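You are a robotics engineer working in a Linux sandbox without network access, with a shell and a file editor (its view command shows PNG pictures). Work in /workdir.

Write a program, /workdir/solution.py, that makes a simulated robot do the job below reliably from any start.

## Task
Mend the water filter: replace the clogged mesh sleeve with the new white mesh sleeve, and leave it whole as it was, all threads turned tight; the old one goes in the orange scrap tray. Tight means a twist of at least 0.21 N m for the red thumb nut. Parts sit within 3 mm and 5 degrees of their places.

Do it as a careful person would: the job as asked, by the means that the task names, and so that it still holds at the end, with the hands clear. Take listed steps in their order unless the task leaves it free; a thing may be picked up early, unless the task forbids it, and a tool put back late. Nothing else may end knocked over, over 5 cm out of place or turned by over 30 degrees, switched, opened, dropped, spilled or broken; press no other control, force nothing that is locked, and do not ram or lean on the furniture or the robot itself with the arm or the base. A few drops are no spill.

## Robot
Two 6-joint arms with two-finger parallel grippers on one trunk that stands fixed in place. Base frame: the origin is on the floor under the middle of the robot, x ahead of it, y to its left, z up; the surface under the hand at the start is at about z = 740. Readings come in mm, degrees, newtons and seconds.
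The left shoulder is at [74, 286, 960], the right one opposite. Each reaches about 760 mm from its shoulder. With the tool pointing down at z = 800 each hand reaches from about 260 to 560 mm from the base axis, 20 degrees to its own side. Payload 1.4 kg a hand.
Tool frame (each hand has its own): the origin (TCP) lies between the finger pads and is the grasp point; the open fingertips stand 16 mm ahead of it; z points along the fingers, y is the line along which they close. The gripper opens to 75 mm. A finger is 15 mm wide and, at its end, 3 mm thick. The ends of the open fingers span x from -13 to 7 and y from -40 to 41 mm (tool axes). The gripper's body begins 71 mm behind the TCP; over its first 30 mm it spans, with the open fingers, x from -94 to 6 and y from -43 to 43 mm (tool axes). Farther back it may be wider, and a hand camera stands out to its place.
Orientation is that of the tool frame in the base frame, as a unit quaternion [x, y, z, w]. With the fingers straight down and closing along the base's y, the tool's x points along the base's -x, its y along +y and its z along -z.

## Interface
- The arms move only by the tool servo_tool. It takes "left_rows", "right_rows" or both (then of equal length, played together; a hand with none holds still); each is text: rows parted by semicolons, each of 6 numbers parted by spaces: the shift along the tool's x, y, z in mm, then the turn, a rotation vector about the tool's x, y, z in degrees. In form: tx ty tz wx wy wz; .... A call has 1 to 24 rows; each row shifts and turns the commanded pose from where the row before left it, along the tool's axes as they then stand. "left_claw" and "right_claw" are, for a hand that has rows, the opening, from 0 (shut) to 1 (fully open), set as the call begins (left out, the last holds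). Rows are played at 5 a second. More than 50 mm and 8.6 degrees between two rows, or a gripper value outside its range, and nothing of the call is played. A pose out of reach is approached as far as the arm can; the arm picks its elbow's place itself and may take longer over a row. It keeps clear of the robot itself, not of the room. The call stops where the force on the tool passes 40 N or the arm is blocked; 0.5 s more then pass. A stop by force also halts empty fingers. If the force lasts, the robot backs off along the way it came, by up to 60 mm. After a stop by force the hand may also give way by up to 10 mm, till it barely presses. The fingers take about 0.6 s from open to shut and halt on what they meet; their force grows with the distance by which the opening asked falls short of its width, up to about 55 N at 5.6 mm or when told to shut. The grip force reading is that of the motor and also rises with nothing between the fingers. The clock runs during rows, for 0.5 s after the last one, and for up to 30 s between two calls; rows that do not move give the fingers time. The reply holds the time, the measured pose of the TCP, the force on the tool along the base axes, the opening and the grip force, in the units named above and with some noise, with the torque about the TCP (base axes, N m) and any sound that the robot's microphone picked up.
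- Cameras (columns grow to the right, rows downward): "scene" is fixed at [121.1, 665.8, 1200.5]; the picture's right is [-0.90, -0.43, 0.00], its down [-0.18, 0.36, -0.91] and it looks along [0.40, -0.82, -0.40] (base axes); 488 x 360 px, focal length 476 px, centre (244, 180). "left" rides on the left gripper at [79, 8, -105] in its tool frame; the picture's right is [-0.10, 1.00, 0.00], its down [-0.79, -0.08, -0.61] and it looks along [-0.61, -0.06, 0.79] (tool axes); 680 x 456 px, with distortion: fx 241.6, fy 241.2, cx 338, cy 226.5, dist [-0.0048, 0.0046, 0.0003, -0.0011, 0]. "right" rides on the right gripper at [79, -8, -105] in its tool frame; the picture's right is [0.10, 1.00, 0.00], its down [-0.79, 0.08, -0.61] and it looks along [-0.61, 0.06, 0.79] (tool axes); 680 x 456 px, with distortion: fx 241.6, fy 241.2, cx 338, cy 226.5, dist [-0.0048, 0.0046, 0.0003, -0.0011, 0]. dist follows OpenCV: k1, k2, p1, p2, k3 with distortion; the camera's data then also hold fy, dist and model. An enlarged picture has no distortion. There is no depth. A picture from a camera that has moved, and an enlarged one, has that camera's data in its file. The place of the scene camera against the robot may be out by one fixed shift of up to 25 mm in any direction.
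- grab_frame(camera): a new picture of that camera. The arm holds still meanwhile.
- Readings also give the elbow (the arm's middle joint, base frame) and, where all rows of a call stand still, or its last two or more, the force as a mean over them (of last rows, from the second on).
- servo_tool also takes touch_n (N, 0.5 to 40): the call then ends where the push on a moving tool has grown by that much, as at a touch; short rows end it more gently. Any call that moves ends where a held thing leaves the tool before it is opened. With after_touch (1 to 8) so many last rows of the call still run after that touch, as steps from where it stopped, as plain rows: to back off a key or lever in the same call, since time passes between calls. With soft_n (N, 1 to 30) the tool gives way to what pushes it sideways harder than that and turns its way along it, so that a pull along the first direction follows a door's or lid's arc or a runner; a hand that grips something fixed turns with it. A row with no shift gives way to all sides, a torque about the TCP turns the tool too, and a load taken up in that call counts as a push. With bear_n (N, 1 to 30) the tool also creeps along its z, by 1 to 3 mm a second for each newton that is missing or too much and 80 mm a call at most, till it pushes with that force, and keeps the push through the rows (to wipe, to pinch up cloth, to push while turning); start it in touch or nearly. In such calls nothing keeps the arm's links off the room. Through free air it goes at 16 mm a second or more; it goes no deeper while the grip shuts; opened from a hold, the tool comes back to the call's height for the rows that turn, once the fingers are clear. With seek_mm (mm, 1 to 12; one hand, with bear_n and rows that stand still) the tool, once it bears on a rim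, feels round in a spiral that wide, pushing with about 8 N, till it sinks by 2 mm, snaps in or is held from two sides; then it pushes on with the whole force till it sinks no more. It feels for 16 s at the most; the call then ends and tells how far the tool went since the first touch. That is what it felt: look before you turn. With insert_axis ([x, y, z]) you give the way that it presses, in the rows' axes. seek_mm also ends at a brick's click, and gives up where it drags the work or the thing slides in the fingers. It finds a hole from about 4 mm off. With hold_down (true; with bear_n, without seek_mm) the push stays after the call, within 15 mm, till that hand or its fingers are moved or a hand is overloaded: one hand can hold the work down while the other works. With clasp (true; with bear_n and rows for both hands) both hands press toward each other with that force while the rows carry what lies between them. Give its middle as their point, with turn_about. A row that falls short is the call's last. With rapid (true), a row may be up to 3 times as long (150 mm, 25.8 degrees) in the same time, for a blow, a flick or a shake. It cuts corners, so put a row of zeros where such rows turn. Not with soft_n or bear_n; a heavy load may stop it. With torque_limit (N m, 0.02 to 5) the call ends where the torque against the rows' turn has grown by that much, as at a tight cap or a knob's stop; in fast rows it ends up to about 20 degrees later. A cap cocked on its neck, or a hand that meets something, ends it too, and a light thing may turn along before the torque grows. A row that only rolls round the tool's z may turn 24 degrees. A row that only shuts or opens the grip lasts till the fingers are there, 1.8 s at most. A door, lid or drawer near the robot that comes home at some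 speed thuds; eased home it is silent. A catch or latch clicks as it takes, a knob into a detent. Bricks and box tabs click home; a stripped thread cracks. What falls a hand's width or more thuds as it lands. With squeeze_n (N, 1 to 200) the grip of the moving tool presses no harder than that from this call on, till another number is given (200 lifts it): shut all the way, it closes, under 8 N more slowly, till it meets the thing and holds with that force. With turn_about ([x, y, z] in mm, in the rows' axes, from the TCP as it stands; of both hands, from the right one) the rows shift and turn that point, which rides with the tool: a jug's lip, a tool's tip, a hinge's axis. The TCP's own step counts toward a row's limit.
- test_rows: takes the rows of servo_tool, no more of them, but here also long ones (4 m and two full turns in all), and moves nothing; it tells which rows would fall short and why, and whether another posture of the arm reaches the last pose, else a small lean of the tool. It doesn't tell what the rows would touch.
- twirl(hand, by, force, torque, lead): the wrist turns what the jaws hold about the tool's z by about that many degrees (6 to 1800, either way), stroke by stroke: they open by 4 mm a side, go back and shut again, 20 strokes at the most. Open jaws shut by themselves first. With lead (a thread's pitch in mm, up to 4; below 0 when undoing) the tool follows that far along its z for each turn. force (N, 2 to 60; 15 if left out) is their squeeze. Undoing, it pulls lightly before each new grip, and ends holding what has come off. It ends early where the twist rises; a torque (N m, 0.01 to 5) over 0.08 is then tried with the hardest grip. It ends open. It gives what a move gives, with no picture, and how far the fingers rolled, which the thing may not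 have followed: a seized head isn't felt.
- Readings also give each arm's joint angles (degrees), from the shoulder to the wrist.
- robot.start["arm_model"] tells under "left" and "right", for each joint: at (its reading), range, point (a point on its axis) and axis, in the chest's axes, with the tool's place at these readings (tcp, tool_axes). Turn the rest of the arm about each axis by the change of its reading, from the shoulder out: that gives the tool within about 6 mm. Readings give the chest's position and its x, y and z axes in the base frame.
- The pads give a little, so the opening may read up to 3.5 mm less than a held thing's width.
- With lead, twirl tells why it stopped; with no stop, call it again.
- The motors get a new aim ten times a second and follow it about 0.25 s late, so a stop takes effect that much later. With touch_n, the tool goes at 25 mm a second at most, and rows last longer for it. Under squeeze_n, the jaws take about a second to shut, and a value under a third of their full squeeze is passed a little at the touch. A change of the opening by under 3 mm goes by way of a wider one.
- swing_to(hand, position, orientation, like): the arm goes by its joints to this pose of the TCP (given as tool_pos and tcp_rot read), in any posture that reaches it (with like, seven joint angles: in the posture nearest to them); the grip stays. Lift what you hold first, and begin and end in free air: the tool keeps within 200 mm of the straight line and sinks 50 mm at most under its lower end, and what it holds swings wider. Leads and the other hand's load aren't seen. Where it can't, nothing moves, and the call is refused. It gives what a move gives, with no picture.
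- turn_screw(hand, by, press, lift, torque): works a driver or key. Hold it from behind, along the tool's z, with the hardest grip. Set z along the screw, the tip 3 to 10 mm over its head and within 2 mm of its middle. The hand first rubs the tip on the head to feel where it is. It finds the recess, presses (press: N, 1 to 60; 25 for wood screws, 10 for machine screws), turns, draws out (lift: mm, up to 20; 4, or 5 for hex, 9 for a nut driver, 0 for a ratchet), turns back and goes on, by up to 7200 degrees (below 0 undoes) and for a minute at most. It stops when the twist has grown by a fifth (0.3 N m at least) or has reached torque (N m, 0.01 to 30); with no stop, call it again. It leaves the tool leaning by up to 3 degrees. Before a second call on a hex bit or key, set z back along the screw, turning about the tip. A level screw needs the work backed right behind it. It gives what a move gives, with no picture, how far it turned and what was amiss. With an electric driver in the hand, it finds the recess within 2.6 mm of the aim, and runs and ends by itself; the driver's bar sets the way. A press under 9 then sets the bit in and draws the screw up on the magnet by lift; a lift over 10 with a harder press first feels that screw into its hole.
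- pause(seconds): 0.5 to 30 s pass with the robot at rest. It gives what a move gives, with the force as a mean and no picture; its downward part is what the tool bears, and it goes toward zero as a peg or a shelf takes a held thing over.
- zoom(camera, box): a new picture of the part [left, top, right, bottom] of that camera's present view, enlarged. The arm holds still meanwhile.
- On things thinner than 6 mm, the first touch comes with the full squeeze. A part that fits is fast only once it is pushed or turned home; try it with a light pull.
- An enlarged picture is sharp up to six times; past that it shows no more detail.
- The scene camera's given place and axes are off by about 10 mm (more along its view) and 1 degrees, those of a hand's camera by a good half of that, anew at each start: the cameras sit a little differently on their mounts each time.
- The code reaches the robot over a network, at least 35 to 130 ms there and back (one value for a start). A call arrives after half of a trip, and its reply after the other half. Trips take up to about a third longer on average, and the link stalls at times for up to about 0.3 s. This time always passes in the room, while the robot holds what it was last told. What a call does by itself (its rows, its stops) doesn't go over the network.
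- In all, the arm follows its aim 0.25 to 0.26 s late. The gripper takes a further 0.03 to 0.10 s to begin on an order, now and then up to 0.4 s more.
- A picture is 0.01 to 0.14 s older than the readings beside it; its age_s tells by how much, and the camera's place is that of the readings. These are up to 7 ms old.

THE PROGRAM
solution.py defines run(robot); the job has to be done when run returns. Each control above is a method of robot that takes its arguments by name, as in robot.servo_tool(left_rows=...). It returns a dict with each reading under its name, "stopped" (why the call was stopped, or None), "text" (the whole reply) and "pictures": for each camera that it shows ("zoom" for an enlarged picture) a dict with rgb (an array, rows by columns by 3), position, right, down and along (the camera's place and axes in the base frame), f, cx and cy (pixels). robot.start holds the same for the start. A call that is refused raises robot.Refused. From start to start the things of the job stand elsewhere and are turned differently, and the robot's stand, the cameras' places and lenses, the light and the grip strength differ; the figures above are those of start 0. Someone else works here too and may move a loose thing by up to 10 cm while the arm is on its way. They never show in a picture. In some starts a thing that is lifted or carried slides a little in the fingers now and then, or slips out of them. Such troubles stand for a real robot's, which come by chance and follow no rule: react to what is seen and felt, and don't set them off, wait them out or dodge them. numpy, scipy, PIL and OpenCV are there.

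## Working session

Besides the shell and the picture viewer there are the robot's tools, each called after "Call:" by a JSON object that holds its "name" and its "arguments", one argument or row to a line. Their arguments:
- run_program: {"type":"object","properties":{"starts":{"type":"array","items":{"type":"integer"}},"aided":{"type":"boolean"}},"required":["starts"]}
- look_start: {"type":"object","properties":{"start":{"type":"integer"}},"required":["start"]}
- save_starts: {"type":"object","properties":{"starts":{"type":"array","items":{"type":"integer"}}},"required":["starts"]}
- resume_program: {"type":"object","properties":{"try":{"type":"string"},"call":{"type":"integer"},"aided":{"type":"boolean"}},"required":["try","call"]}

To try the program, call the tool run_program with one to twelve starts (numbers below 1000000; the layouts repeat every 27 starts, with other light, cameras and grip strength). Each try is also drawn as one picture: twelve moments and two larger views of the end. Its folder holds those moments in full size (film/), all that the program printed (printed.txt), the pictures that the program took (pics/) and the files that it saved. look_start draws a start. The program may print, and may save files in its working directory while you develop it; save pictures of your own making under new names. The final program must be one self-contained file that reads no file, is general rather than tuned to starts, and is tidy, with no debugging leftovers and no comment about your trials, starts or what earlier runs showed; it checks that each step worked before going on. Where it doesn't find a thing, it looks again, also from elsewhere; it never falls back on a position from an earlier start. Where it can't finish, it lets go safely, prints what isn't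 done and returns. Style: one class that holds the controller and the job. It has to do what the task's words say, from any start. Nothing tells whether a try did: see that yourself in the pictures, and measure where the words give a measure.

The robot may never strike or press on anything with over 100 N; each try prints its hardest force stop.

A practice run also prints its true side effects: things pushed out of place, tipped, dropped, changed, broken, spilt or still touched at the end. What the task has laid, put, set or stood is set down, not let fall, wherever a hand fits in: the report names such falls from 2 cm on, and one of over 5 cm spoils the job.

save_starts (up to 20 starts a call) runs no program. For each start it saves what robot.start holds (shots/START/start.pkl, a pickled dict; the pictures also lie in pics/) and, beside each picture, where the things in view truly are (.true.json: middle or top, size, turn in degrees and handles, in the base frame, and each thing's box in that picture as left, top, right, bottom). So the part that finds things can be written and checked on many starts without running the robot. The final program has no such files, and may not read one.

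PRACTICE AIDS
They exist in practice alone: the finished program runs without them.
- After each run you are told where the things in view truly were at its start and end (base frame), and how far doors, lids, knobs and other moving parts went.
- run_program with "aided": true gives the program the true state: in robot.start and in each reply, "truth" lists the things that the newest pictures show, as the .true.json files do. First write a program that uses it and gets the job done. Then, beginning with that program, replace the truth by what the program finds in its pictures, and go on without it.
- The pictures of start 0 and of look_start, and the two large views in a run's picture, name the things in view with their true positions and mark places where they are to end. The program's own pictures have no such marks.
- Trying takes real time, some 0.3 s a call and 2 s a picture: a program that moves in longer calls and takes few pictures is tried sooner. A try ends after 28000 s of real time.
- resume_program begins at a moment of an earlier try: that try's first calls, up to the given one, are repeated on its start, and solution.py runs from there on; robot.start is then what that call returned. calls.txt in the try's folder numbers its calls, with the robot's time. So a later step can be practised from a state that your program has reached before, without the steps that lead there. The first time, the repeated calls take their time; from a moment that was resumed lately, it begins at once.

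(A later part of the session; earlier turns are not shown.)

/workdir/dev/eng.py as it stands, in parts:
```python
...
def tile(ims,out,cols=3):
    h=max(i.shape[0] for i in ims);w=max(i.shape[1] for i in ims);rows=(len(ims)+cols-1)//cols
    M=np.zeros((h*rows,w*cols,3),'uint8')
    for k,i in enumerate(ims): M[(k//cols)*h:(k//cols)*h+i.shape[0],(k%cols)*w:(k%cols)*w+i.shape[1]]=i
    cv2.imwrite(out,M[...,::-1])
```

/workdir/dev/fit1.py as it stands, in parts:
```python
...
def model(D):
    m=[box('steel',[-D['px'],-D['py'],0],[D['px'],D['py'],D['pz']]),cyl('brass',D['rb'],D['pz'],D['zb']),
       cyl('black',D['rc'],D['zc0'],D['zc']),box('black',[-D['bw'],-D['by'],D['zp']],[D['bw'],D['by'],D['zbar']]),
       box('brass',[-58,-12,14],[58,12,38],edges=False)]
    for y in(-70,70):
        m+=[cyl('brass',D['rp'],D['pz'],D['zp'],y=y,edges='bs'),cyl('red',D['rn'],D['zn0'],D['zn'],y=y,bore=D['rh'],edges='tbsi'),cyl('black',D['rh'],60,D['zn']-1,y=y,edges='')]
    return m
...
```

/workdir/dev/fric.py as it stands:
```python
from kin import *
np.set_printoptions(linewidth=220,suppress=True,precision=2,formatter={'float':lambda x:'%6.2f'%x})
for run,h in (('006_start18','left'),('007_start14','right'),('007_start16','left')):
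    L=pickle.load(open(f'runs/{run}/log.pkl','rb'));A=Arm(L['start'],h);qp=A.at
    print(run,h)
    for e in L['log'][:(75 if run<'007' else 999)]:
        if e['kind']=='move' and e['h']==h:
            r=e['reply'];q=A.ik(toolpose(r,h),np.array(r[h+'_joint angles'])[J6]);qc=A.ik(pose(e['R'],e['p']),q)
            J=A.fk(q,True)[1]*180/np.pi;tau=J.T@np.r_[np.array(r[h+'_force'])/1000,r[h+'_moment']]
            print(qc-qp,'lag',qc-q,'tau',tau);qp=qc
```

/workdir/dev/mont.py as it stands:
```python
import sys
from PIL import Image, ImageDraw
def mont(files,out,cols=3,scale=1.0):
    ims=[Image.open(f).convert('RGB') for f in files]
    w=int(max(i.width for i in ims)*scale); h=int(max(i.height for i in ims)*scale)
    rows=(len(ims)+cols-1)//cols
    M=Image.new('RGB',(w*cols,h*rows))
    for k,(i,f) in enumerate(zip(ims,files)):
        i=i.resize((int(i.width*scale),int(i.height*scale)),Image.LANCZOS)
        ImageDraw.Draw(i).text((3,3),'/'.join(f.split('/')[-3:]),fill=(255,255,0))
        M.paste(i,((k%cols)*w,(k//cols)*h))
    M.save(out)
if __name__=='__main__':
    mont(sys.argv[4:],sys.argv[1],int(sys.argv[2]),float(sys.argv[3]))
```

```bash
cd /workdir; export OMP_NUM_THREADS=1; python3 dev/fric.py | head -70; python3 - <<'E'
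import pickle
L=pickle.load(open('runs/007_start14/log.pkl','rb'))
print(L['log'][3]['reply']['text'])
print(L['start']['arm_model'])
E
```

```text
006_start18 left
[-18.63   5.16   5.20  -9.94  -0.72 -43.56] lag [ -0.44   0.52   0.49  -0.63  -0.52  -0.73] tau [  0.25  -0.21  -0.11   0.12  -0.11   0.03]
[  0.00   0.00  -0.00   0.00   0.00   0.00] lag [ -0.34   0.44   0.54  -0.70  -0.39  -0.38] tau [  0.21  -0.25   0.02   0.26  -0.05   0.03]
[  5.44  -2.98   3.61  -0.63  -0.00 -39.56] lag [  0.34  -0.81   0.47  -0.47  -0.00  -0.59] tau [  0.14  -0.14  -0.40  -0.22  -0.04   0.00]
[  2.72  -6.61   7.44  -0.83  -0.00 -42.28] lag [ -0.02  -0.81   0.46  -0.42  -0.02  -0.69] tau [  0.13  -0.08  -0.42  -0.31  -0.06  -0.05]
[  0.00   0.00   0.00   0.00   0.00   0.00] lag [ -0.02  -0.81   0.46  -0.42  -0.02  -0.69] tau [ -0.04  -0.21  -0.55  -0.32   0.06  -0.04]
[ -0.00   0.00   0.00  -0.00   0.00   0.00] lag [ -0.03  -0.78   0.46  -0.44  -0.02  -0.70] tau [ -0.01  -0.01  -0.21  -0.19   0.00  -0.01]
[-13.86   7.60  -8.62   1.03   0.00 121.14] lag [ -0.11  -0.96   0.61  -0.06  -0.06   0.67] tau [  0.27  -0.11  -0.41  -0.28  -0.20   0.09]
[ -3.50  -6.07   6.97  -0.90  -0.00  41.50] lag [ -0.17  -0.79   0.39  -0.49  -0.10   0.56] tau [  0.12  -0.19  -0.49  -0.26  -0.17   0.02]
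[  5.91   7.56  -8.79   1.23   0.00 -59.09] lag [  0.35   0.40  -0.29   0.15   0.04  -0.45] tau [ -0.18   0.07   0.57   0.44   0.13  -0.06]
[  0.00  -0.00   0.00   0.00   0.00   0.00] lag [  0.34   0.48  -0.35   0.23   0.00  -0.47] tau [ -0.01   0.11   0.83   0.65   0.07  -0.04]
[  0.00   0.00  -0.00   0.00   0.00   0.00] lag [  0.24   0.46  -0.37   0.27   0.00  -0.34] tau [  0.09  -0.04   0.33   0.36  -0.02  -0.02]
[ -0.00   0.00   0.00  -0.00   0.00  -0.00] lag [  0.27   0.45  -0.36   0.27   0.00  -0.42] tau [  0.21   0.33   0.47   0.18  -0.10   0.04]
[  0.00   0.00  -0.00   0.00   0.00   0.00] lag [  0.29   0.44  -0.34   0.27   0.00  -0.39] tau [  0.06   0.07   0.38   0.28  -0.01   0.03]
[ 10.99  21.05 -18.31  -2.74  -0.00  10.99] lag [  0.32   1.15  -1.21  -0.19   0.26   0.44] tau [ -0.14   0.18   0.68   0.59   0.11  -0.09]
[ -0.13   0.43  -0.68   0.25   0.00  -0.13] lag [  0.26   1.09  -1.09   0.00   0.26   0.38] tau [  0.10   0.69   1.49   1.04   0.01  -0.04]
[ -0.13   0.43  -0.69   0.26   0.00  -0.13] lag [  0.05   1.08  -1.01   0.24   0.09   0.17] tau [  0.05   0.25   0.68   0.52   0.05  -0.11]
[ -0.13   0.43  -0.69   0.26   0.00  -0.13] lag [ -0.02   1.03  -1.00   0.43   0.14   0.09] tau [  0.01   0.55   0.90   0.57   0.06  -0.09]
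[ -0.13   0.44  -0.70   0.27   0.00  -0.13] lag [ -0.06   1.07  -0.91   0.72   0.18  -0.06] tau [  0.31   0.37   0.75   0.49  -0.10  -0.03]
[ -0.13   0.44  -0.71   0.27   0.00  -0.13] lag [ -0.18   1.08  -1.01   0.80   0.18  -0.19] tau [ -0.05   0.50   1.23   0.88   0.08  -0.09]
[ -0.13   0.45  -0.72   0.28   0.00  -0.13] lag [ -0.22   1.02  -1.10   1.06   0.13  -0.34] tau [  0.05  -0.02   0.51   0.54  -0.02  -0.02]
[ -0.12   0.45  -0.73   0.28   0.00  -0.12] lag [ -0.31   1.11  -1.10   1.07   0.07  -0.42] tau [  0.03   0.43   0.86   0.60   0.02  -0.02]
[  0.12  -0.45   0.73  -0.28  -0.00   0.12] lag [ -0.16   0.67  -0.36   0.83   0.17  -0.28] tau [  0.20  -0.23   0.09   0.24  -0.13   0.02]
[  0.13  -0.45   0.72  -0.28  -0.00   0.13] lag [ -0.13   0.22   0.06   0.44   0.13  -0.25] tau [  0.02  -0.09  -0.18  -0.14  -0.02   0.01]
[  0.13  -0.44   0.71  -0.27  -0.00   0.13] lag [ -0.16  -0.12   0.25   0.33   0.14  -0.17] tau [  0.01  -0.56  -1.36  -1.03  -0.04   0.05]
[  0.13  -0.44   0.70  -0.27  -0.00   0.13] lag [ -0.03  -0.59   0.30  -0.01   0.16   0.09] tau [  0.19  -0.38  -0.91  -0.66  -0.12   0.09]
[  0.13  -0.43   0.69  -0.26  -0.00   0.13] lag [  0.07  -0.79   0.06  -0.09   0.18   0.19] tau [ -0.08  -0.37  -0.89  -0.65   0.01   0.06]
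[  0.13  -0.43   0.69  -0.26  -0.00   0.13] lag [  0.13  -1.12   0.41  -0.42   0.09   0.25] tau [ -0.39  -0.57  -1.19  -0.80   0.11   0.04]
[  0.13  -0.43   0.68  -0.25  -0.00   0.13] lag [  0.25  -1.07   0.44  -0.54   0.24   0.36] tau [ -0.18  -0.07  -0.73  -0.66   0.06   0.03]
[  0.13  -0.42   0.67  -0.25  -0.00   0.13] lag [  0.22  -1.18   0.62  -0.62   0.24   0.34] tau [  0.10  -0.31  -0.67  -0.46  -0.05   0.00]
[  0.13  -0.42   0.66  -0.24  -0.00   0.13] lag [  0.32  -1.03   0.36  -0.50   0.25   0.43] tau [  0.03  -0.54  -1.14  -0.78  -0.04   0.05]
[  0.13  -0.42   0.65  -0.24  -0.00   0.13] lag [  0.28  -0.89   0.21  -0.48   0.25   0.40] tau [ -0.14   0.26   0.01  -0.17   0.10  -0.03]
[  0.14  -0.41   0.65  -0.23  -0.00   0.14] lag [  0.31  -1.19   0.52  -0.51   0.25   0.42] tau [ -0.05  -0.20  -0.65  -0.50  -0.01   0.01]
[  0.14  -0.41   0.64  -0.23  -0.00   0.14] lag [  0.35  -1.06   0.36  -0.47   0.25   0.47] tau [ -0.27   0.17  -0.35  -0.45   0.08  -0.02]
[ -0.27   0.83  -1.29   0.46   0.00  -0.27] lag [  0.12  -0.27  -0.87  -0.03   0.25   0.24] tau [  0.02   0.29   0.20  -0.00   0.02  -0.03]
[ -0.27   0.84  -1.32   0.48   0.00  -0.27] lag [ -0.06   0.50  -0.56   0.33   0.25  -0.06] tau [  0.17   0.12   0.37   0.28  -0.05  -0.01]
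[ -0.24  -0.23   0.36  -0.13   0.00  -0.24] lag [ -0.21   0.30  -0.16   0.23   0.19  -0.32] tau [ -0.14  -0.26  -0.48  -0.32   0.01   0.03]
[ -0.24  -0.23   0.36  -0.13   0.00  -0.24] lag [ -0.32   0.05   0.16   0.15   0.19  -0.55] tau [  0.50  -0.01  -0.38  -0.41  -0.24   0.11]
[ -0.24  -0.23   0.35  -0.13   0.00  -0.24] lag [ -0.34  -0.17   0.40  -0.02   0.15  -0.57] tau [  0.22  -0.03  -0.53  -0.52  -0.16   0.11]
[ -0.25  -0.22   0.35  -0.13   0.00  -0.25] lag [ -0.19  -0.43   0.43  -0.15   0.21  -0.53] tau [  0.18  -0.23  -0.03   0.16  -0.09   0.04]
[ -0.25  -0.22   0.34  -0.12   0.00  -0.25] lag [ -0.27  -0.62   0.61  -0.30   0.16  -0.61] tau [  0.24  -0.38  -0.92  -0.67  -0.15   0.12]
[ -0.25  -0.22   0.34  -0.12   0.00  -0.25] lag [ -0.33  -0.85   0.36  -0.48   0.12  -0.68] tau [ -0.04  -0.19  -0.79  -0.64  -0.07   0.13]
[ -0.25  -0.22   0.34  -0.12   0.00  -0.25] lag [ -0.28  -1.02   0.58  -0.53   0.12  -0.63] tau [  0.19  -0.33  -0.72  -0.49  -0.09   0.09]
[ -0.25  -0.21   0.33  -0.12   0.00  -0.25] lag [ -0.33  -0.99   0.32  -0.41   0.17  -0.55] tau [  0.47  -0.17  -0.95  -0.79  -0.27   0.15]
[  0.25   0.21  -0.33   0.12  -0.00   0.25] lag [ -0.14  -0.79  -0.04  -0.25   0.17  -0.37] tau [  0.11  -0.06  -0.74  -0.70  -0.10   0.11]
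[  0.25   0.22  -0.34   0.12  -0.00   0.25] lag [ -0.06  -0.55  -0.33  -0.18   0.17  -0.18] tau [ -0.15   0.16  -0.23  -0.33   0.08  -0.01]
[  0.25   0.22  -0.34   0.12  -0.00   0.25] lag [  0.08  -0.52  -0.44  -0.27   0.12   0.08] tau [ -0.26   0.13  -0.02  -0.10   0.13  -0.05]
[  0.25   0.22  -0.34   0.12  -0.00   0.25] lag [  0.26  -0.22  -0.71  -0.09   0.27   0.38] tau [ -0.18   0.34   0.78   0.54   0.13  -0.09]
[  0.25   0.22  -0.35   0.13  -0.00   0.25] lag [  0.26  -0.05  -0.49   0.08   0.11   0.37] tau [ -0.10   0.49   1.18   0.83   0.08  -0.13]
[  0.24   0.23  -0.35   0.13  -0.00   0.24] lag [  0.43   0.21  -0.64   0.13   0.16   0.55] tau [ -0.18   0.07   0.58   0.51   0.14  -0.11]
[  0.24   0.23  -0.36   0.13  -0.00   0.24] lag [  0.30   0.43  -0.63   0.31   0.20   0.41] tau [  0.06  -0.06   0.38   0.42  -0.03  -0.06]
[  0.24   0.23  -0.36   0.13  -0.00   0.24] lag [  0.33   0.74  -0.65   0.53   0.19   0.44] tau [ -0.49   0.13   0.81   0.72   0.25  -0.13]
[  0.24   0.23  -0.37   0.14  -0.00   0.24] lag [  0.32   0.92  -0.98   0.68   0.18   0.43] tau [ -0.18   0.08   0.51   0.45   0.16  -0.09]
[  0.24   0.24  -0.37   0.14  -0.00   0.24] lag [  0.25   0.88  -0.83   0.57   0.18   0.37] tau [ -0.14   0.37   1.28   1.00   0.10  -0.15]
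[  0.24   0.24  -0.38   0.14  -0.00   0.24] lag [  0.26   0.96  -0.90   0.66   0.12   0.48] tau [  0.09   0.54   1.05   0.66  -0.00  -0.09]
[  0.24   0.24  -0.38   0.14  -0.00   0.24] lag [  0.26   0.80  -0.54   0.52   0.22   0.48] tau [ -0.29   0.26   0.87   0.69   0.11  -0.09]
[ -0.48  -0.48   0.76  -0.28   0.00  -0.48] lag [ -0.02   0.40   0.12   0.36   0.16  -0.02] tau [ -0.28  -0.08  -0.29  -0.24   0.11  -0.00]
[ -0.48  -0.47   0.74  -0.27   0.00  -0.48] lag [ -0.33  -0.03   0.13   0.21   0.09  -0.44] tau [ -0.11  -0.59  -0.62  -0.21  -0.03   0.03]
[  0.00  -0.06  -0.37   0.42   0.00   0.00] lag [ -0.30  -0.15  -0.15   0.52   0.14  -0.41] tau [ -0.12   0.33   0.10  -0.13   0.09  -0.01]
[  0.00  -0.05  -0.37   0.43   0.00   0.00] lag [ -0.26  -0.16  -0.57   0.74   0.26  -0.37] tau [  0.28  -0.02   0.13   0.14  -0.13   0.01]
[ -0.00  -0.05  -0.38   0.43   0.00  -0.00] lag [ -0.32  -0.28  -0.58   0.66   0.11  -0.43] tau [  0.33   0.42   0.42   0.13  -0.13   0.04]
[  0.00  -0.05  -0.38   0.43   0.00   0.00] lag [ -0.28  -0.34  -0.59   0.64   0.17  -0.39] tau [  0.16   0.42   0.54   0.23  -0.08  -0.00]
[ -0.00  -0.04  -0.39   0.43   0.00  -0.00] lag [ -0.28  -0.26  -0.70   0.66   0.17  -0.40] tau [  0.42   0.40   0.30  -0.01  -0.17   0.04]
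007_start14 right
[  4.42  11.20  -3.37  -8.67   0.46   4.37] lag [  0.41   0.39  -0.41  -0.72   0.33   0.30] tau [  0.13   0.44   0.87   0.56  -0.04  -0.04]
[ -0.00   0.00   0.00  -0.00   0.00  -0.00] lag [  0.40   0.38  -0.37  -0.74   0.33   0.29] tau [  0.17   0.06   0.58   0.55  -0.09  -0.06]
[  0.00  -0.00  -0.00   0.00   0.00   0.00] lag [  0.23   0.37  -0.34  -0.67   0.27   0.24] tau [  0.23   0.30   0.84   0.58  -0.05  -0.10]
[  0.00   0.00  -0.00  -0.00  -0.00   0.00] lag [  0.23   0.33  -0.30  -0.68   0.27   0.23] tau [  0.07   0.19   0.60   0.46  -0.00  -0.12]
[  5.16   9.00 -10.97   1.97  -0.00   5.16] lag [  0.31   0.98  -1.19   0.74   0.32   0.42] tau [  0.22   0.09   0.48   0.38  -0.02  -0.04]
[  2.76  21.92 -32.79  10.87  -0.00   2.76] lag [  0.38   1.12  -0.41   0.55   0.44   0.49] tau [ -0.08  -0.33  -0.05   0.18  -0.08  -0.01]
time: 5.7
left_tool_pos: [278.1, 328.3, 1002.7]
left_tcp_rot: [0.001, 1.0, 0.001, 0.001]
left_force: [-0.7, -0.5, -0.1]
left_mean force: [-0.37, -0.23, 0.25]
left_moment: [0.02, 0.05, -0.01]
left_opening: 75.1
left_finger_force: 0.0
left_joint angles: [-6.0, -1.8, 0.0, 101.1, 80.5, 90.1, -6.1]
left_elbow: [72.3, 298.9, 1222.1]
right_tool_pos: [326.9, -103.8, 961.3]
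right_tcp_rot: [0.001, 1.0, -0.001, -0.007]
right_force: [-2.0, -0.9, -0.1]
right_mean force: [-1.55, -1.34, -0.44]
right_moment: [0.02, 0.05, 0.02]
right_opening: 74.9
right_finger_force: 0.1
right_joint angles: [32.1, 22.0, 0.0, 82.7, 76.1, 89.6, 32.1]
right_elbow: [163.0, -236.9, 1205.3]
right joints allow a turn about the tool's z of: [80.0, -160.0]
chest position: [-0.1, 0.3, 959.9]
chest axes: [[1.0, 0.0, 0.0], [0.0, 1.0, 0.0], [0.0, 0.0, 1.0]]
{'left': {'at': [40.93, 10.72, 0.0, 84.06, 84.67, 89.41, 40.67], 'range': [[-148.0, 173.0], [-88.0, 118.0], [0.0, 0.0], [2.0, 175.0], [-88.0, 88.0], [2.0, 178.0], [-118.0, 118.0]], 'point': [[60.0, 300.0, -40.9], [75.1, 286.9, 0.0], [75.1, 286.9, 0.0], [112.2, 254.7, 259.4], [300.4, 91.5, 298.7], [330.8, 65.2, 225.1], [301.0, 90.5, 189.4]], 'axis': [[0.0, 0.0, -1.0], [0.6551, 0.7555, 0.0], [0.0, 0.0, 0.0], [0.6551, 0.7555, 0.0], [0.6551, 0.7555, 0.0], [0.7555, -0.6551, 0.0094], [-0.0004, 0.0139, 0.9999]], 'slides': [False, False, False, False, False, False, False], 'tcp': [257.1, 88.9, 58.4], 'tool_axes': [[-1.0, 0.0046, -0.0005], [0.0046, 0.9999, -0.0139], [0.0004, -0.0139, -0.9999]]}, 'right': {'at': [28.08, 11.07, 0.0, 85.75, 84.01, 89.54, 28.13], 'range': [[-148.0, 173.0], [-88.0, 118.0], [0.0, 0.0], [2.0, 175.0], [-88.0, 88.0], [2.0, 178.0], [-118.0, 118.0]], 'point': [[60.0, -300.0, -40.9], [77.6, -290.6, 0.0], [77.6, -290.6, 0.0], [122.4, -266.7, 259.1], [343.3, -148.8, 289.6], [377.2, -130.8, 215.0], [341.7, -149.3, 180.3]], 'axis': [[0.0, 0.0, 1.0], [-0.4708, 0.8823, 0.0], [0.0, 0.0, 0.0], [-0.4708, 0.8823, 0.0], [-0.4708, 0.8823, 0.0], [-0.8822, -0.4707, 0.0145], [-0.0166, 0.0002, -0.9999]], 'slides': [False, False, False, False, False, False, False], 'tcp': [295.6, -149.3, 50.0], 'tool_axes': [[-0.9999, 0.0009, 0.0166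], [0.0009, 1.0, 0.0002], [-0.0166, 0.0002, -0.9999]]}}
```

```bash
cd /workdir; python3 dev/mont.py dev/m.png 2 1 runs/007_start14/pics/000_right.png runs/007_start14/pics/006_zoom.png runs/007_start14/pics/019_zoom.png runs/007_start14/pics/029_zoom.png
```

```text
(no output)
```

View /workdir/dev/m.png

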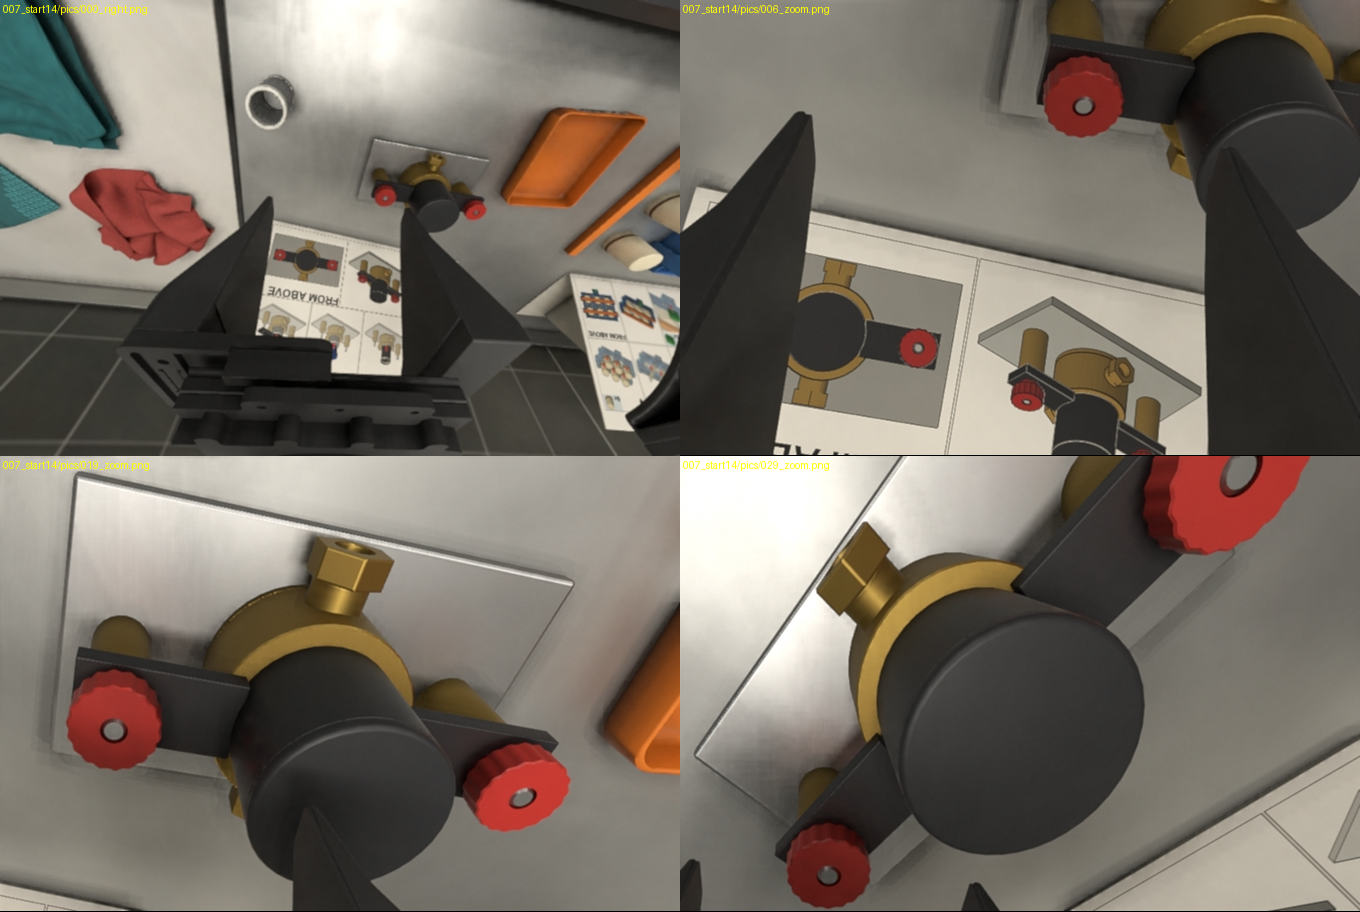

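```bash
mkdir -p /workdir/src; cd /workdir/src
cat > a_geom.py <<'E'
from types import SimpleNamespace as Bag

import cv2
import numpy as np

HANDS = {"left": 1, "right": -1}
TABLE = 740.0
DEG = np.pi / 180


# ---------------------------------------------------------------- poses (mm, degrees)

def pose(shift=(0, 0, 0), turn=(0, 0, 0)):
    """The 4 x 4 pose of a shift and a rotation vector."""
    T = np.eye(4)
    T[:3, :3] = cv2.Rodrigues(np.asarray(turn, float) * DEG)[0]
    T[:3, 3] = shift
    return T


def step(x):
    return pose(x[:3], x[3:])


def unstep(T):
    """Shift and rotation vector of a pose that turns by less than half a turn."""
    axis = np.array([T[2, 1] - T[1, 2], T[0, 2] - T[2, 0], T[1, 0] - T[0, 1]])
    size = np.linalg.norm(axis)
    angle = np.arctan2(size, T[0, 0] + T[1, 1] + T[2, 2] - 1)
    return np.concatenate([T[:3, 3], axis * angle / (DEG * max(size, 1e-12))])


def inv(T):
    out = np.eye(4)
    out[:3, :3] = T[:3, :3].T
    out[:3, 3] = -T[:3, :3].T @ T[:3, 3]
    return out


def apply(T, points):
    return np.asarray(points, float) @ T[:3, :3].T + T[:3, 3]


def frame(axes, origin):
    """The pose with these (nearly orthogonal) axes."""
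    u, _, vt = np.linalg.svd(np.transpose(axes))
    T = pose(origin)
    T[:3, :3] = u @ vt
    return T


def from_quaternion(position, quaternion):
    vector, w = np.asarray(quaternion[:3], float), quaternion[3]
    size = max(np.linalg.norm(vector), 1e-12)
    return pose(position, vector / size * 2 * np.arctan2(size, w) / DEG)


def upright(position, yaw=0.0):
    return pose(position, (0, 0, yaw))


def yaw_of(T):
    return np.arctan2(T[1, 0], T[0, 0]) / DEG


def lean_of(T):
    return np.arccos(np.clip(T[2, 2], -1, 1)) / DEG


def wrap(angle, period=360):
    return (angle + period / 2) % period - period / 2


def hand_pose(position, yaw, tilt=0.0):
    """The tool from above, its camera facing along yaw, the fingers leaning that way by tilt."""
    return upright(position, yaw) @ pose(turn=(0, 180 - tilt, 0))


def raised(T, height):
    return pose((0, 0, height)) @ T


# ---------------------------------------------------------------- kinematics

def forward(arm, q, jacobian=False):
    """The tool's pose at these joint angles, by the robot's own model."""
    T, axes, points = np.eye(4), [], []
    for point, axis, angle in zip(arm.points, arm.axes, q - arm.home):
        if jacobian:
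            axes.append(T[:3, :3] @ axis)
            points.append(apply(T, point))
        joint = pose(point, axis * angle)
        joint[:3, 3] -= joint[:3, :3] @ point
        T = T @ joint
    T = T @ arm.tool
    if not jacobian:
        return T
    return T, np.vstack([np.cross(axes, T[:3, 3] - points).T * DEG, np.transpose(axes)])


def inverse(arm, goal, q):
    """The joint angles near q that give this pose, or None."""
    q = np.array(q, float)
    for _ in range(25):
        T, J = forward(arm, q, True)
        miss = np.concatenate([goal[:3, 3] - T[:3, 3], unstep(goal @ inv(T))[3:]])
        if np.abs(miss).max() < 1e-3:
            return q
        change = np.linalg.solve(J, miss)
        q += change / max(1, np.abs(change).max() / 25)
        q[2] = max(q[2], 18)
    return None
E
cat > b_vision.py <<'E'


# ---------------------------------------------------------------- solids and their edges

def tube(colour, radius, low, high, bore=0.0, at=(0, 0), edges="tbs"):
    """An upright cylinder. Edges: top, bottom, sides, and the bore's inner rim."""
    return Bag(round=True, colour=colour, radius=radius, low=low, high=high, bore=bore,
               at=np.array(at, float), edges=edges)


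def block(colour, low, high, edges=True):
    return Bag(round=False, colour=colour, low=np.array(low, float), high=np.array(high, float),
               edges=edges)


def ray_hits(solid, eye, rays):
    """How far along each ray from the eye the solid begins."""
    with np.errstate(all="ignore"):
        if solid.round:
            a, b = (solid.low - eye[2]) / rays[:, 2], (solid.high - eye[2]) / rays[:, 2]
            off = eye[:2] - solid.at
            square, along = (rays[:, :2] ** 2).sum(1), rays[:, :2] @ off

            def crossings(radius):
                root = np.sqrt(along ** 2 - square * (off @ off - radius ** 2))
                return (-along - root) / square, (-along + root) / square

            near, far = crossings(solid.radius)
            near, far = np.maximum(np.minimum(a, b), near), np.minimum(np.maximum(a, b), far)
            if solid.bore:
                a, b = crossings(solid.bore)
                near = np.where((near > a) & (near < b), b, near)
        else:
            a, b = (solid.low - eye) / rays, (solid.high - eye) / rays
            near, far = np.minimum(a, b).max(1), np.maximum(a, b).min(1)
        return np.where((near < far) & (near > 0), near, np.inf)


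def line_points(a, b, spacing):
    length = np.linalg.norm(b - a)
    count = max(2, int(length / spacing))
    share = (np.arange(count)[:, None] + 0.5) / count
    return np.hstack([a + (b - a) * share, np.tile((b - a) / length, (count, 1))])


def ring_points(centre, radius, height, spacing):
    count = max(16, int(2 * np.pi * radius / spacing))
    angle = np.arange(count) * 2 * np.pi / count
    x, y, zero = np.cos(angle), np.sin(angle), np.zeros(count)
    return np.column_stack([centre[0] + radius * x, centre[1] + radius * y, zero + height, -y, x, zero])


def outline(solid, eye, spacing):
    """Points on the solid's edges as seen from the eye, each with its tangent."""
    found = [np.zeros((0, 6))]
    if solid.round:
        for edge, radius, height in (("t", solid.radius, solid.high), ("b", solid.radius, solid.low),
                                     ("i", solid.bore, solid.high)):
            if edge in solid.edges:
                found.append(ring_points(solid.at, radius, height, spacing))
        off = eye[:2] - solid.at
        if "s" in solid.edges and np.linalg.norm(off) > solid.radius:
            spread = np.arccos(solid.radius / np.linalg.norm(off))
            for angle in np.arctan2(off[1], off[0]) + np.array([-spread, spread]):
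                xy = solid.at + solid.radius * np.array([np.cos(angle), np.sin(angle)])
                found.append(line_points(np.append(xy, solid.low), np.append(xy, solid.high), spacing))
    elif solid.edges:
        for corner in np.ndindex(2, 2, 2):
            start = np.where(corner, solid.high, solid.low)
            for axis in np.flatnonzero(np.array(corner) == 0):
                found.append(line_points(start, np.where(np.arange(3) == axis, solid.high, start), spacing))
    return np.vstack(found)


def project(view, points):
    """Pixels of points in the camera's frame."""
    return points[..., :2] / np.maximum(points[..., 2:], 1e-6) * view.f + view.centre


def cast(view, bodies, pixels):
    """Depth and number (-1 for none) of the first solid at each pixel; bodies are (solids, pose)."""
    rays = np.column_stack([(pixels - view.centre) / view.f, np.ones(len(pixels))])
    hits = np.array([ray_hits(solid, inv(T)[:3, 3], rays @ T[:3, :3]) for solids, T in bodies for solid in solids])
    depth = hits.min(0)
    return depth, np.where(np.isfinite(depth), hits.argmin(0), -1)


def edge_pixels(view, T, edges):
    """Pixels and picture normals of edge points, and which of them lie in the picture."""
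    points = apply(T, edges[:, :3])
    pixels = project(view, points)
    along = project(view, apply(T, edges[:, :3] + 0.1 * edges[:, 3:])) - pixels
    normals = along[:, ::-1] * [-1, 1] / np.maximum(np.linalg.norm(along, axis=1), 1e-9)[:, None]
    inside = (points[:, 2] > 20) & (pixels > 4).all(1) & (pixels < view.size - 5).all(1)
    return pixels, normals, inside


def sample(image, pixels):
    maps = np.asarray(pixels, np.float32)
    return cv2.remap(image, maps, None, cv2.INTER_LINEAR, borderMode=cv2.BORDER_REPLICATE)


def solid_edges(view, solids, T, others=()):
    """The visible edges of a body at pose T in the camera, with the change of colour across each."""
    eye = inv(T)[:3, 3]
    spacing = np.clip(5 * np.linalg.norm(eye) / view.f, 0.8, 2.5)
    outlines = [outline(solid, eye, spacing) for solid in solids]
    edges = np.vstack(outlines)
    owner = np.repeat(np.arange(len(solids)), [len(o) for o in outlines])
    pixels, normals, keep = edge_pixels(view, T, edges)
    bodies = [(solids, T), *others]
    depth = apply(T, edges[:, :3])[:, 2]
    before_depth, before = cast(view, bodies, pixels - 2 * normals)
    after_depth, after = cast(view, bodies, pixels + 2 * normals)
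    keep &= cast(view, bodies, pixels)[0] > depth - 0.3
    keep &= ((before == owner) | (after == owner)) & (np.minimum(before_depth, after_depth) > depth - 8)
    keep &= sample(view.hidden, pixels[None])[0] == 0
    colours = np.array([COLOURS[s.colour] for body, _ in bodies for s in body] + [COLOURS["steel"]])
    change = colours[after] - colours[before]
    size = np.linalg.norm(change, axis=1)
    return Bag(points=edges[keep, :3], pixels=pixels[keep], normals=normals[keep], owner=owner[keep],
               change=(change / np.maximum(size, 1e-6)[:, None])[keep], signed=size[keep] > 0.1)


def finger_edges(view, T):
    """The outline of both black fingers, for the tool at pose T in the camera."""
    edges = []
    for side in (1, -1):
        corners = (FINGER + [0, view.opening / 2, 0]) * [1, side, 1]
        edges += [line_points(a, b, 0.8)[1:-1] * [1, 1, 1, side, side, side] for a, b in zip(corners, corners[1:])]
    edges = np.vstack(edges)
    pixels, normals, keep = edge_pixels(view, T, edges)
    return Bag(points=edges[keep, :3], pixels=pixels[keep], normals=normals[keep], owner=np.zeros(keep.sum(), int),
               change=np.tile([1.0, 0, 0], (keep.sum(), 1)), signed=np.ones(keep.sum(), bool))


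def finger_mask(view, T):
    """Where the fingers and the gripper hide the picture."""
    mask = np.zeros(view.rgb.shape[:2], np.uint8)
    shapes = [GRIPPER] + [(np.vstack([FINGER, FINGER_ROOT]) + [0, view.opening / 2, 0]) * [1, side, 1]
                          for side in (1, -1)]
    for corners in shapes:
        cv2.fillPoly(mask, [np.round(project(view, apply(T, corners))).astype(np.int32)], 255)
    return cv2.dilate(mask, np.ones((3, 3), np.uint8), iterations=2 + int(view.f / 200))


# ---------------------------------------------------------------- fitting edges to a picture

def tints(rgb):
    """Brightness, redness and yellowness, on a scale that doesn't depend on the light."""
    return np.log(rgb + 25) @ np.array([[1 / 3, 1, 0.5], [1 / 3, -1, 0.5], [1 / 3, 0, -1]], np.float32)


def edge_response(view, edges, reach):
    """The picture across each edge, up to reach pixels either way, and how edge-like each place is."""
    across = edges.pixels[:, None] + edges.normals[:, None] * np.arange(-reach - 1, reach + 2)[None, :, None]
    along = edges.normals[:, None, ::-1] * [1.5, -1.5]
    profile = sum(sample(view.smooth, across + k * along) for k in (-1, 0, 1)) / 3
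    tint = tints(profile)
    rise = tint[:, 2:] - tint[:, :-2]
    response = np.where(edges.signed[:, None], (rise * edges.change[:, None]).sum(2), np.abs(rise[..., 0]))
    return profile[:, 2:] - profile[:, :-2], response


def match_edges(view, edges, reach):
    """For each edge point, the distance along its normal to the picture's edge, and that edge's strength."""
    slope, response = edge_response(view, edges, reach + 3)
    middle, offsets = response[:, 3:-3], np.arange(-reach, reach + 1)
    peak = (middle >= response[:, 2:-4]) & (middle >= response[:, 4:-2])
    score = peak * np.sqrt(np.maximum(middle, 0)) * np.exp(-0.5 * (offsets / (0.8 * reach)) ** 2)
    row, best = np.arange(len(score)), score.argmax(1) + 3
    strength = np.where(score.max(1) > 0, response[row, best], 0)
    steep = (slope * slope[row, best][:, None]).sum(2)
    best = best + np.argmax([steep[row, best + k] for k in range(-2, 3)], 0) - 2
    a, b, c = (steep[row, best + k] for k in (-1, 0, 1))
    return best - reach - 3 + np.clip(0.5 * (a - c) / np.minimum(a - 2 * b + c, -1e-9), -0.5, 0.5), strength


def best_shift(view, edges, reach):
    """The shift of all edges in the picture, up to reach pixels, at which they match best."""
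    span = int(1.5 * reach) + 3
    response = np.clip(edge_response(view, edges, span)[1], 0, 0.15) * np.where(edges.signed, 1, 0.4)[:, None]
    response = cv2.GaussianBlur(response.astype(np.float32), (9, 1), 2)
    grid = np.arange(-reach, reach + 1, 2.0)
    shifts = np.stack(np.meshgrid(grid, grid), -1).reshape(-1, 2)
    columns = np.round(shifts @ edges.normals.T + span).astype(int)
    return shifts[response[np.arange(len(response)), columns].sum(1).argmax()]


def fit_edges(view, edges_at, T, sigma, slack, noise=2.0):
    """Refines the pose T of a body in the camera until its edges lie on the picture's.

    sigma is the doubt about T along and about the body's axes, slack how far off (mm) it may be in the picture.
    """
    prior, stiffness, failed = T, np.diag(1 / np.square(sigma)), Bag(T=T, share=0.0)
    edges = edges_at(T)
    if len(edges.points) < 12:
        return failed
    scale = view.f / apply(T, edges.points)[:, 2].mean()
    if slack * scale > 8:
        T = pose(np.append(best_shift(view, edges, int(min(slack * scale, 110))) / scale, 0)) @ T
    for reach in (20, 14, 10, 7, 5, 3, 3)[0 if slack > 12 else 2:]:
        edges = edges_at(T)
        if len(edges.points) < 12:
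            return failed
        distance, strength = match_edges(view, edges, reach)
        found = edges.pixels + edges.normals * distance[:, None]
        trust = np.clip(strength / 0.15, 0, 1) * (strength > 0.03) * np.where(edges.signed, 1, 0.4) / noise ** 2
        for turn in range(4):
            points = apply(T, edges.points)
            miss = ((found - project(view, points)) * edges.normals).sum(1)
            pull = np.column_stack([edges.normals, -(edges.normals * points[:, :2]).sum(1) / points[:, 2]])
            pull = (pull * view.f / points[:, 2:]) @ T[:3, :3]
            J = np.hstack([pull, np.cross(edges.points, pull) * DEG])
            weight = trust / (1 + (miss / max(reach / (2 + turn), 0.8)) ** 2) ** 2
            info, force = J.T @ (J * weight[:, None]), J.T @ (weight * miss)
            change = np.linalg.solve(info + stiffness, force - stiffness @ unstep(inv(prior) @ T))
            T = T @ step(change)
    good = (np.abs(miss) < max(1.5, 0.35 * scale)) & (strength > 0.04)
    share = good[edges.signed].mean() if edges.signed.sum() >= 12 else 0.0
    return Bag(T=T, share=share, info=info, force=force - info @ change, edges=edges, good=good, found=found)


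def top_view(view, height, low, high):
    """The picture laid on the plane at this height, one pixel a mm from low to high (x, y), and what of it was seen."""
    x, y = np.meshgrid(np.arange(low[0], high[0]), np.arange(low[1], high[1]), indexing="ij")
    points = apply(inv(view.camera), np.stack([x, y, np.full(x.shape, height)], -1))
    pixels = project(view, points)
    seen = (points[..., 2] > 30) & (pixels > 0).all(2) & (pixels < view.size - 1).all(2)
    return tints(sample(view.smooth, pixels)), seen & (sample(view.hidden, pixels) == 0)


def disc_score(tint, seen, colour, inner, outer):
    """At each place of a top view, how well the circle of radius inner has this colour against that of radius outer."""
    level = np.where(seen, tint @ (np.array(COLOURS[colour]) / np.linalg.norm(COLOURS[colour])), np.nan)
    pad = int(max(inner, outer)) + 1
    level = np.pad(level.astype(np.float32), pad, constant_values=np.nan)
    total = 0
    for angle in np.arange(24) * np.pi / 12:
        a, b = (pad + np.round(r * np.array([np.cos(angle), np.sin(angle)])).astype(int) for r in (inner, outer))
        rise = level[a[0]:, a[1]:][:seen.shape[0], :seen.shape[1]] - level[b[0]:, b[1]:][:seen.shape[0], :seen.shape[1]]
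        total = total + np.clip(np.nan_to_num(rise) / (0.4 * np.linalg.norm(COLOURS[colour])), -1, 1)
    return total / 24


def peaks(score, least, count):
    """The best places of a score map, at least 15 pixels apart."""
    score = cv2.GaussianBlur(score.astype(np.float32), (0, 0), 1.0)
    places = np.argwhere((score >= cv2.dilate(score, np.ones((31, 31), np.uint8))) & (score > least))
    return places[np.argsort(-score[tuple(places.T)])][:count]
E
python3 - <<'E'
import pickle,numpy as np
s=pickle.load(open('/workdir/shots/14/start.pkl','rb'))
print({k:(v if k!='rgb' else v.shape) for k,v in s['pictures']['right'].items()})
L=pickle.load(open('/workdir/runs/007_start14/log.pkl','rb'))
for e in L['log'][:12]:
    if e['kind']=='pic': print({k:(v if k!='rgb' else v.shape) for k,v in e['pic'].items()})
E
```

```text
{'position': array([ 218.9, -157.4, 1116.2]), 'right': array([-0.0975,  0.9952,  0.0024]), 'down': array([0.7969, 0.0767, 0.5993]), 'along': array([ 0.5962,  0.0604, -0.8005]), 'f': 241.6, 'cx': 338.0, 'cy': 226.5, 'fy': 241.2, 'dist': array([-0.0048,  0.0046,  0.0003, -0.0011,  0.    ]), 'model': 'radial', 'age_s': 0.032, 'rgb': (456, 680, 3)}
{'position': array([-397.1, 1108.3, 1663.4]), 'right': array([-0.8529, -0.5221,  0.    ]), 'down': array([-0.276 ,  0.4509, -0.8488]), 'along': array([ 0.4432, -0.7239, -0.5287]), 'f': 2618.2, 'cx': 408.1, 'cy': 100.6, 'age_s': 0.09, 'rgb': (360, 488, 3)}
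{'position': array([ 250.1, -111.7, 1067.1]), 'right': array([-9.740e-02,  9.952e-01,  8.000e-04]), 'down': array([0.7957, 0.0774, 0.6007]), 'along': array([ 0.5978,  0.0591, -0.7994]), 'f': 745.7, 'cx': 333.2, 'cy': 206.0, 'age_s': 0.017, 'rgb': (455, 680, 3)}
{'position': array([ 249.6, -110.9, 1067. ]), 'right': array([-9.820e-02,  9.952e-01,  5.000e-04]), 'down': array([0.7946, 0.078 , 0.6022]), 'along': array([ 0.5992,  0.0596, -0.7984]), 'f': 745.7, 'cx': 333.2, 'cy': 206.0, 'age_s': 0.04, 'rgb': (455, 680, 3)}
{'position': array([ 249.7, -110.9, 1067. ]), 'right': array([-9.840e-02,  9.951e-01,  7.000e-04]), 'down': array([0.7944, 0.078 , 0.6025]), 'along': array([ 0.5995,  0.0599, -0.7982]), 'f': 745.7, 'cx': 333.2, 'cy': 206.0, 'age_s': 0.039, 'rgb': (455, 680, 3)}
{'position': array([ 260.5,  -61.3, 1055.9]), 'right': array([-0.1002,  0.9949,  0.0105]), 'down': array([0.7853, 0.0726, 0.6149]), 'along': array([ 0.6111,  0.0699, -0.7885]), 'f': 745.4, 'cx': 198.8, 'cy': 401.3, 'age_s': 0.039, 'rgb': (455, 680, 3)}
```

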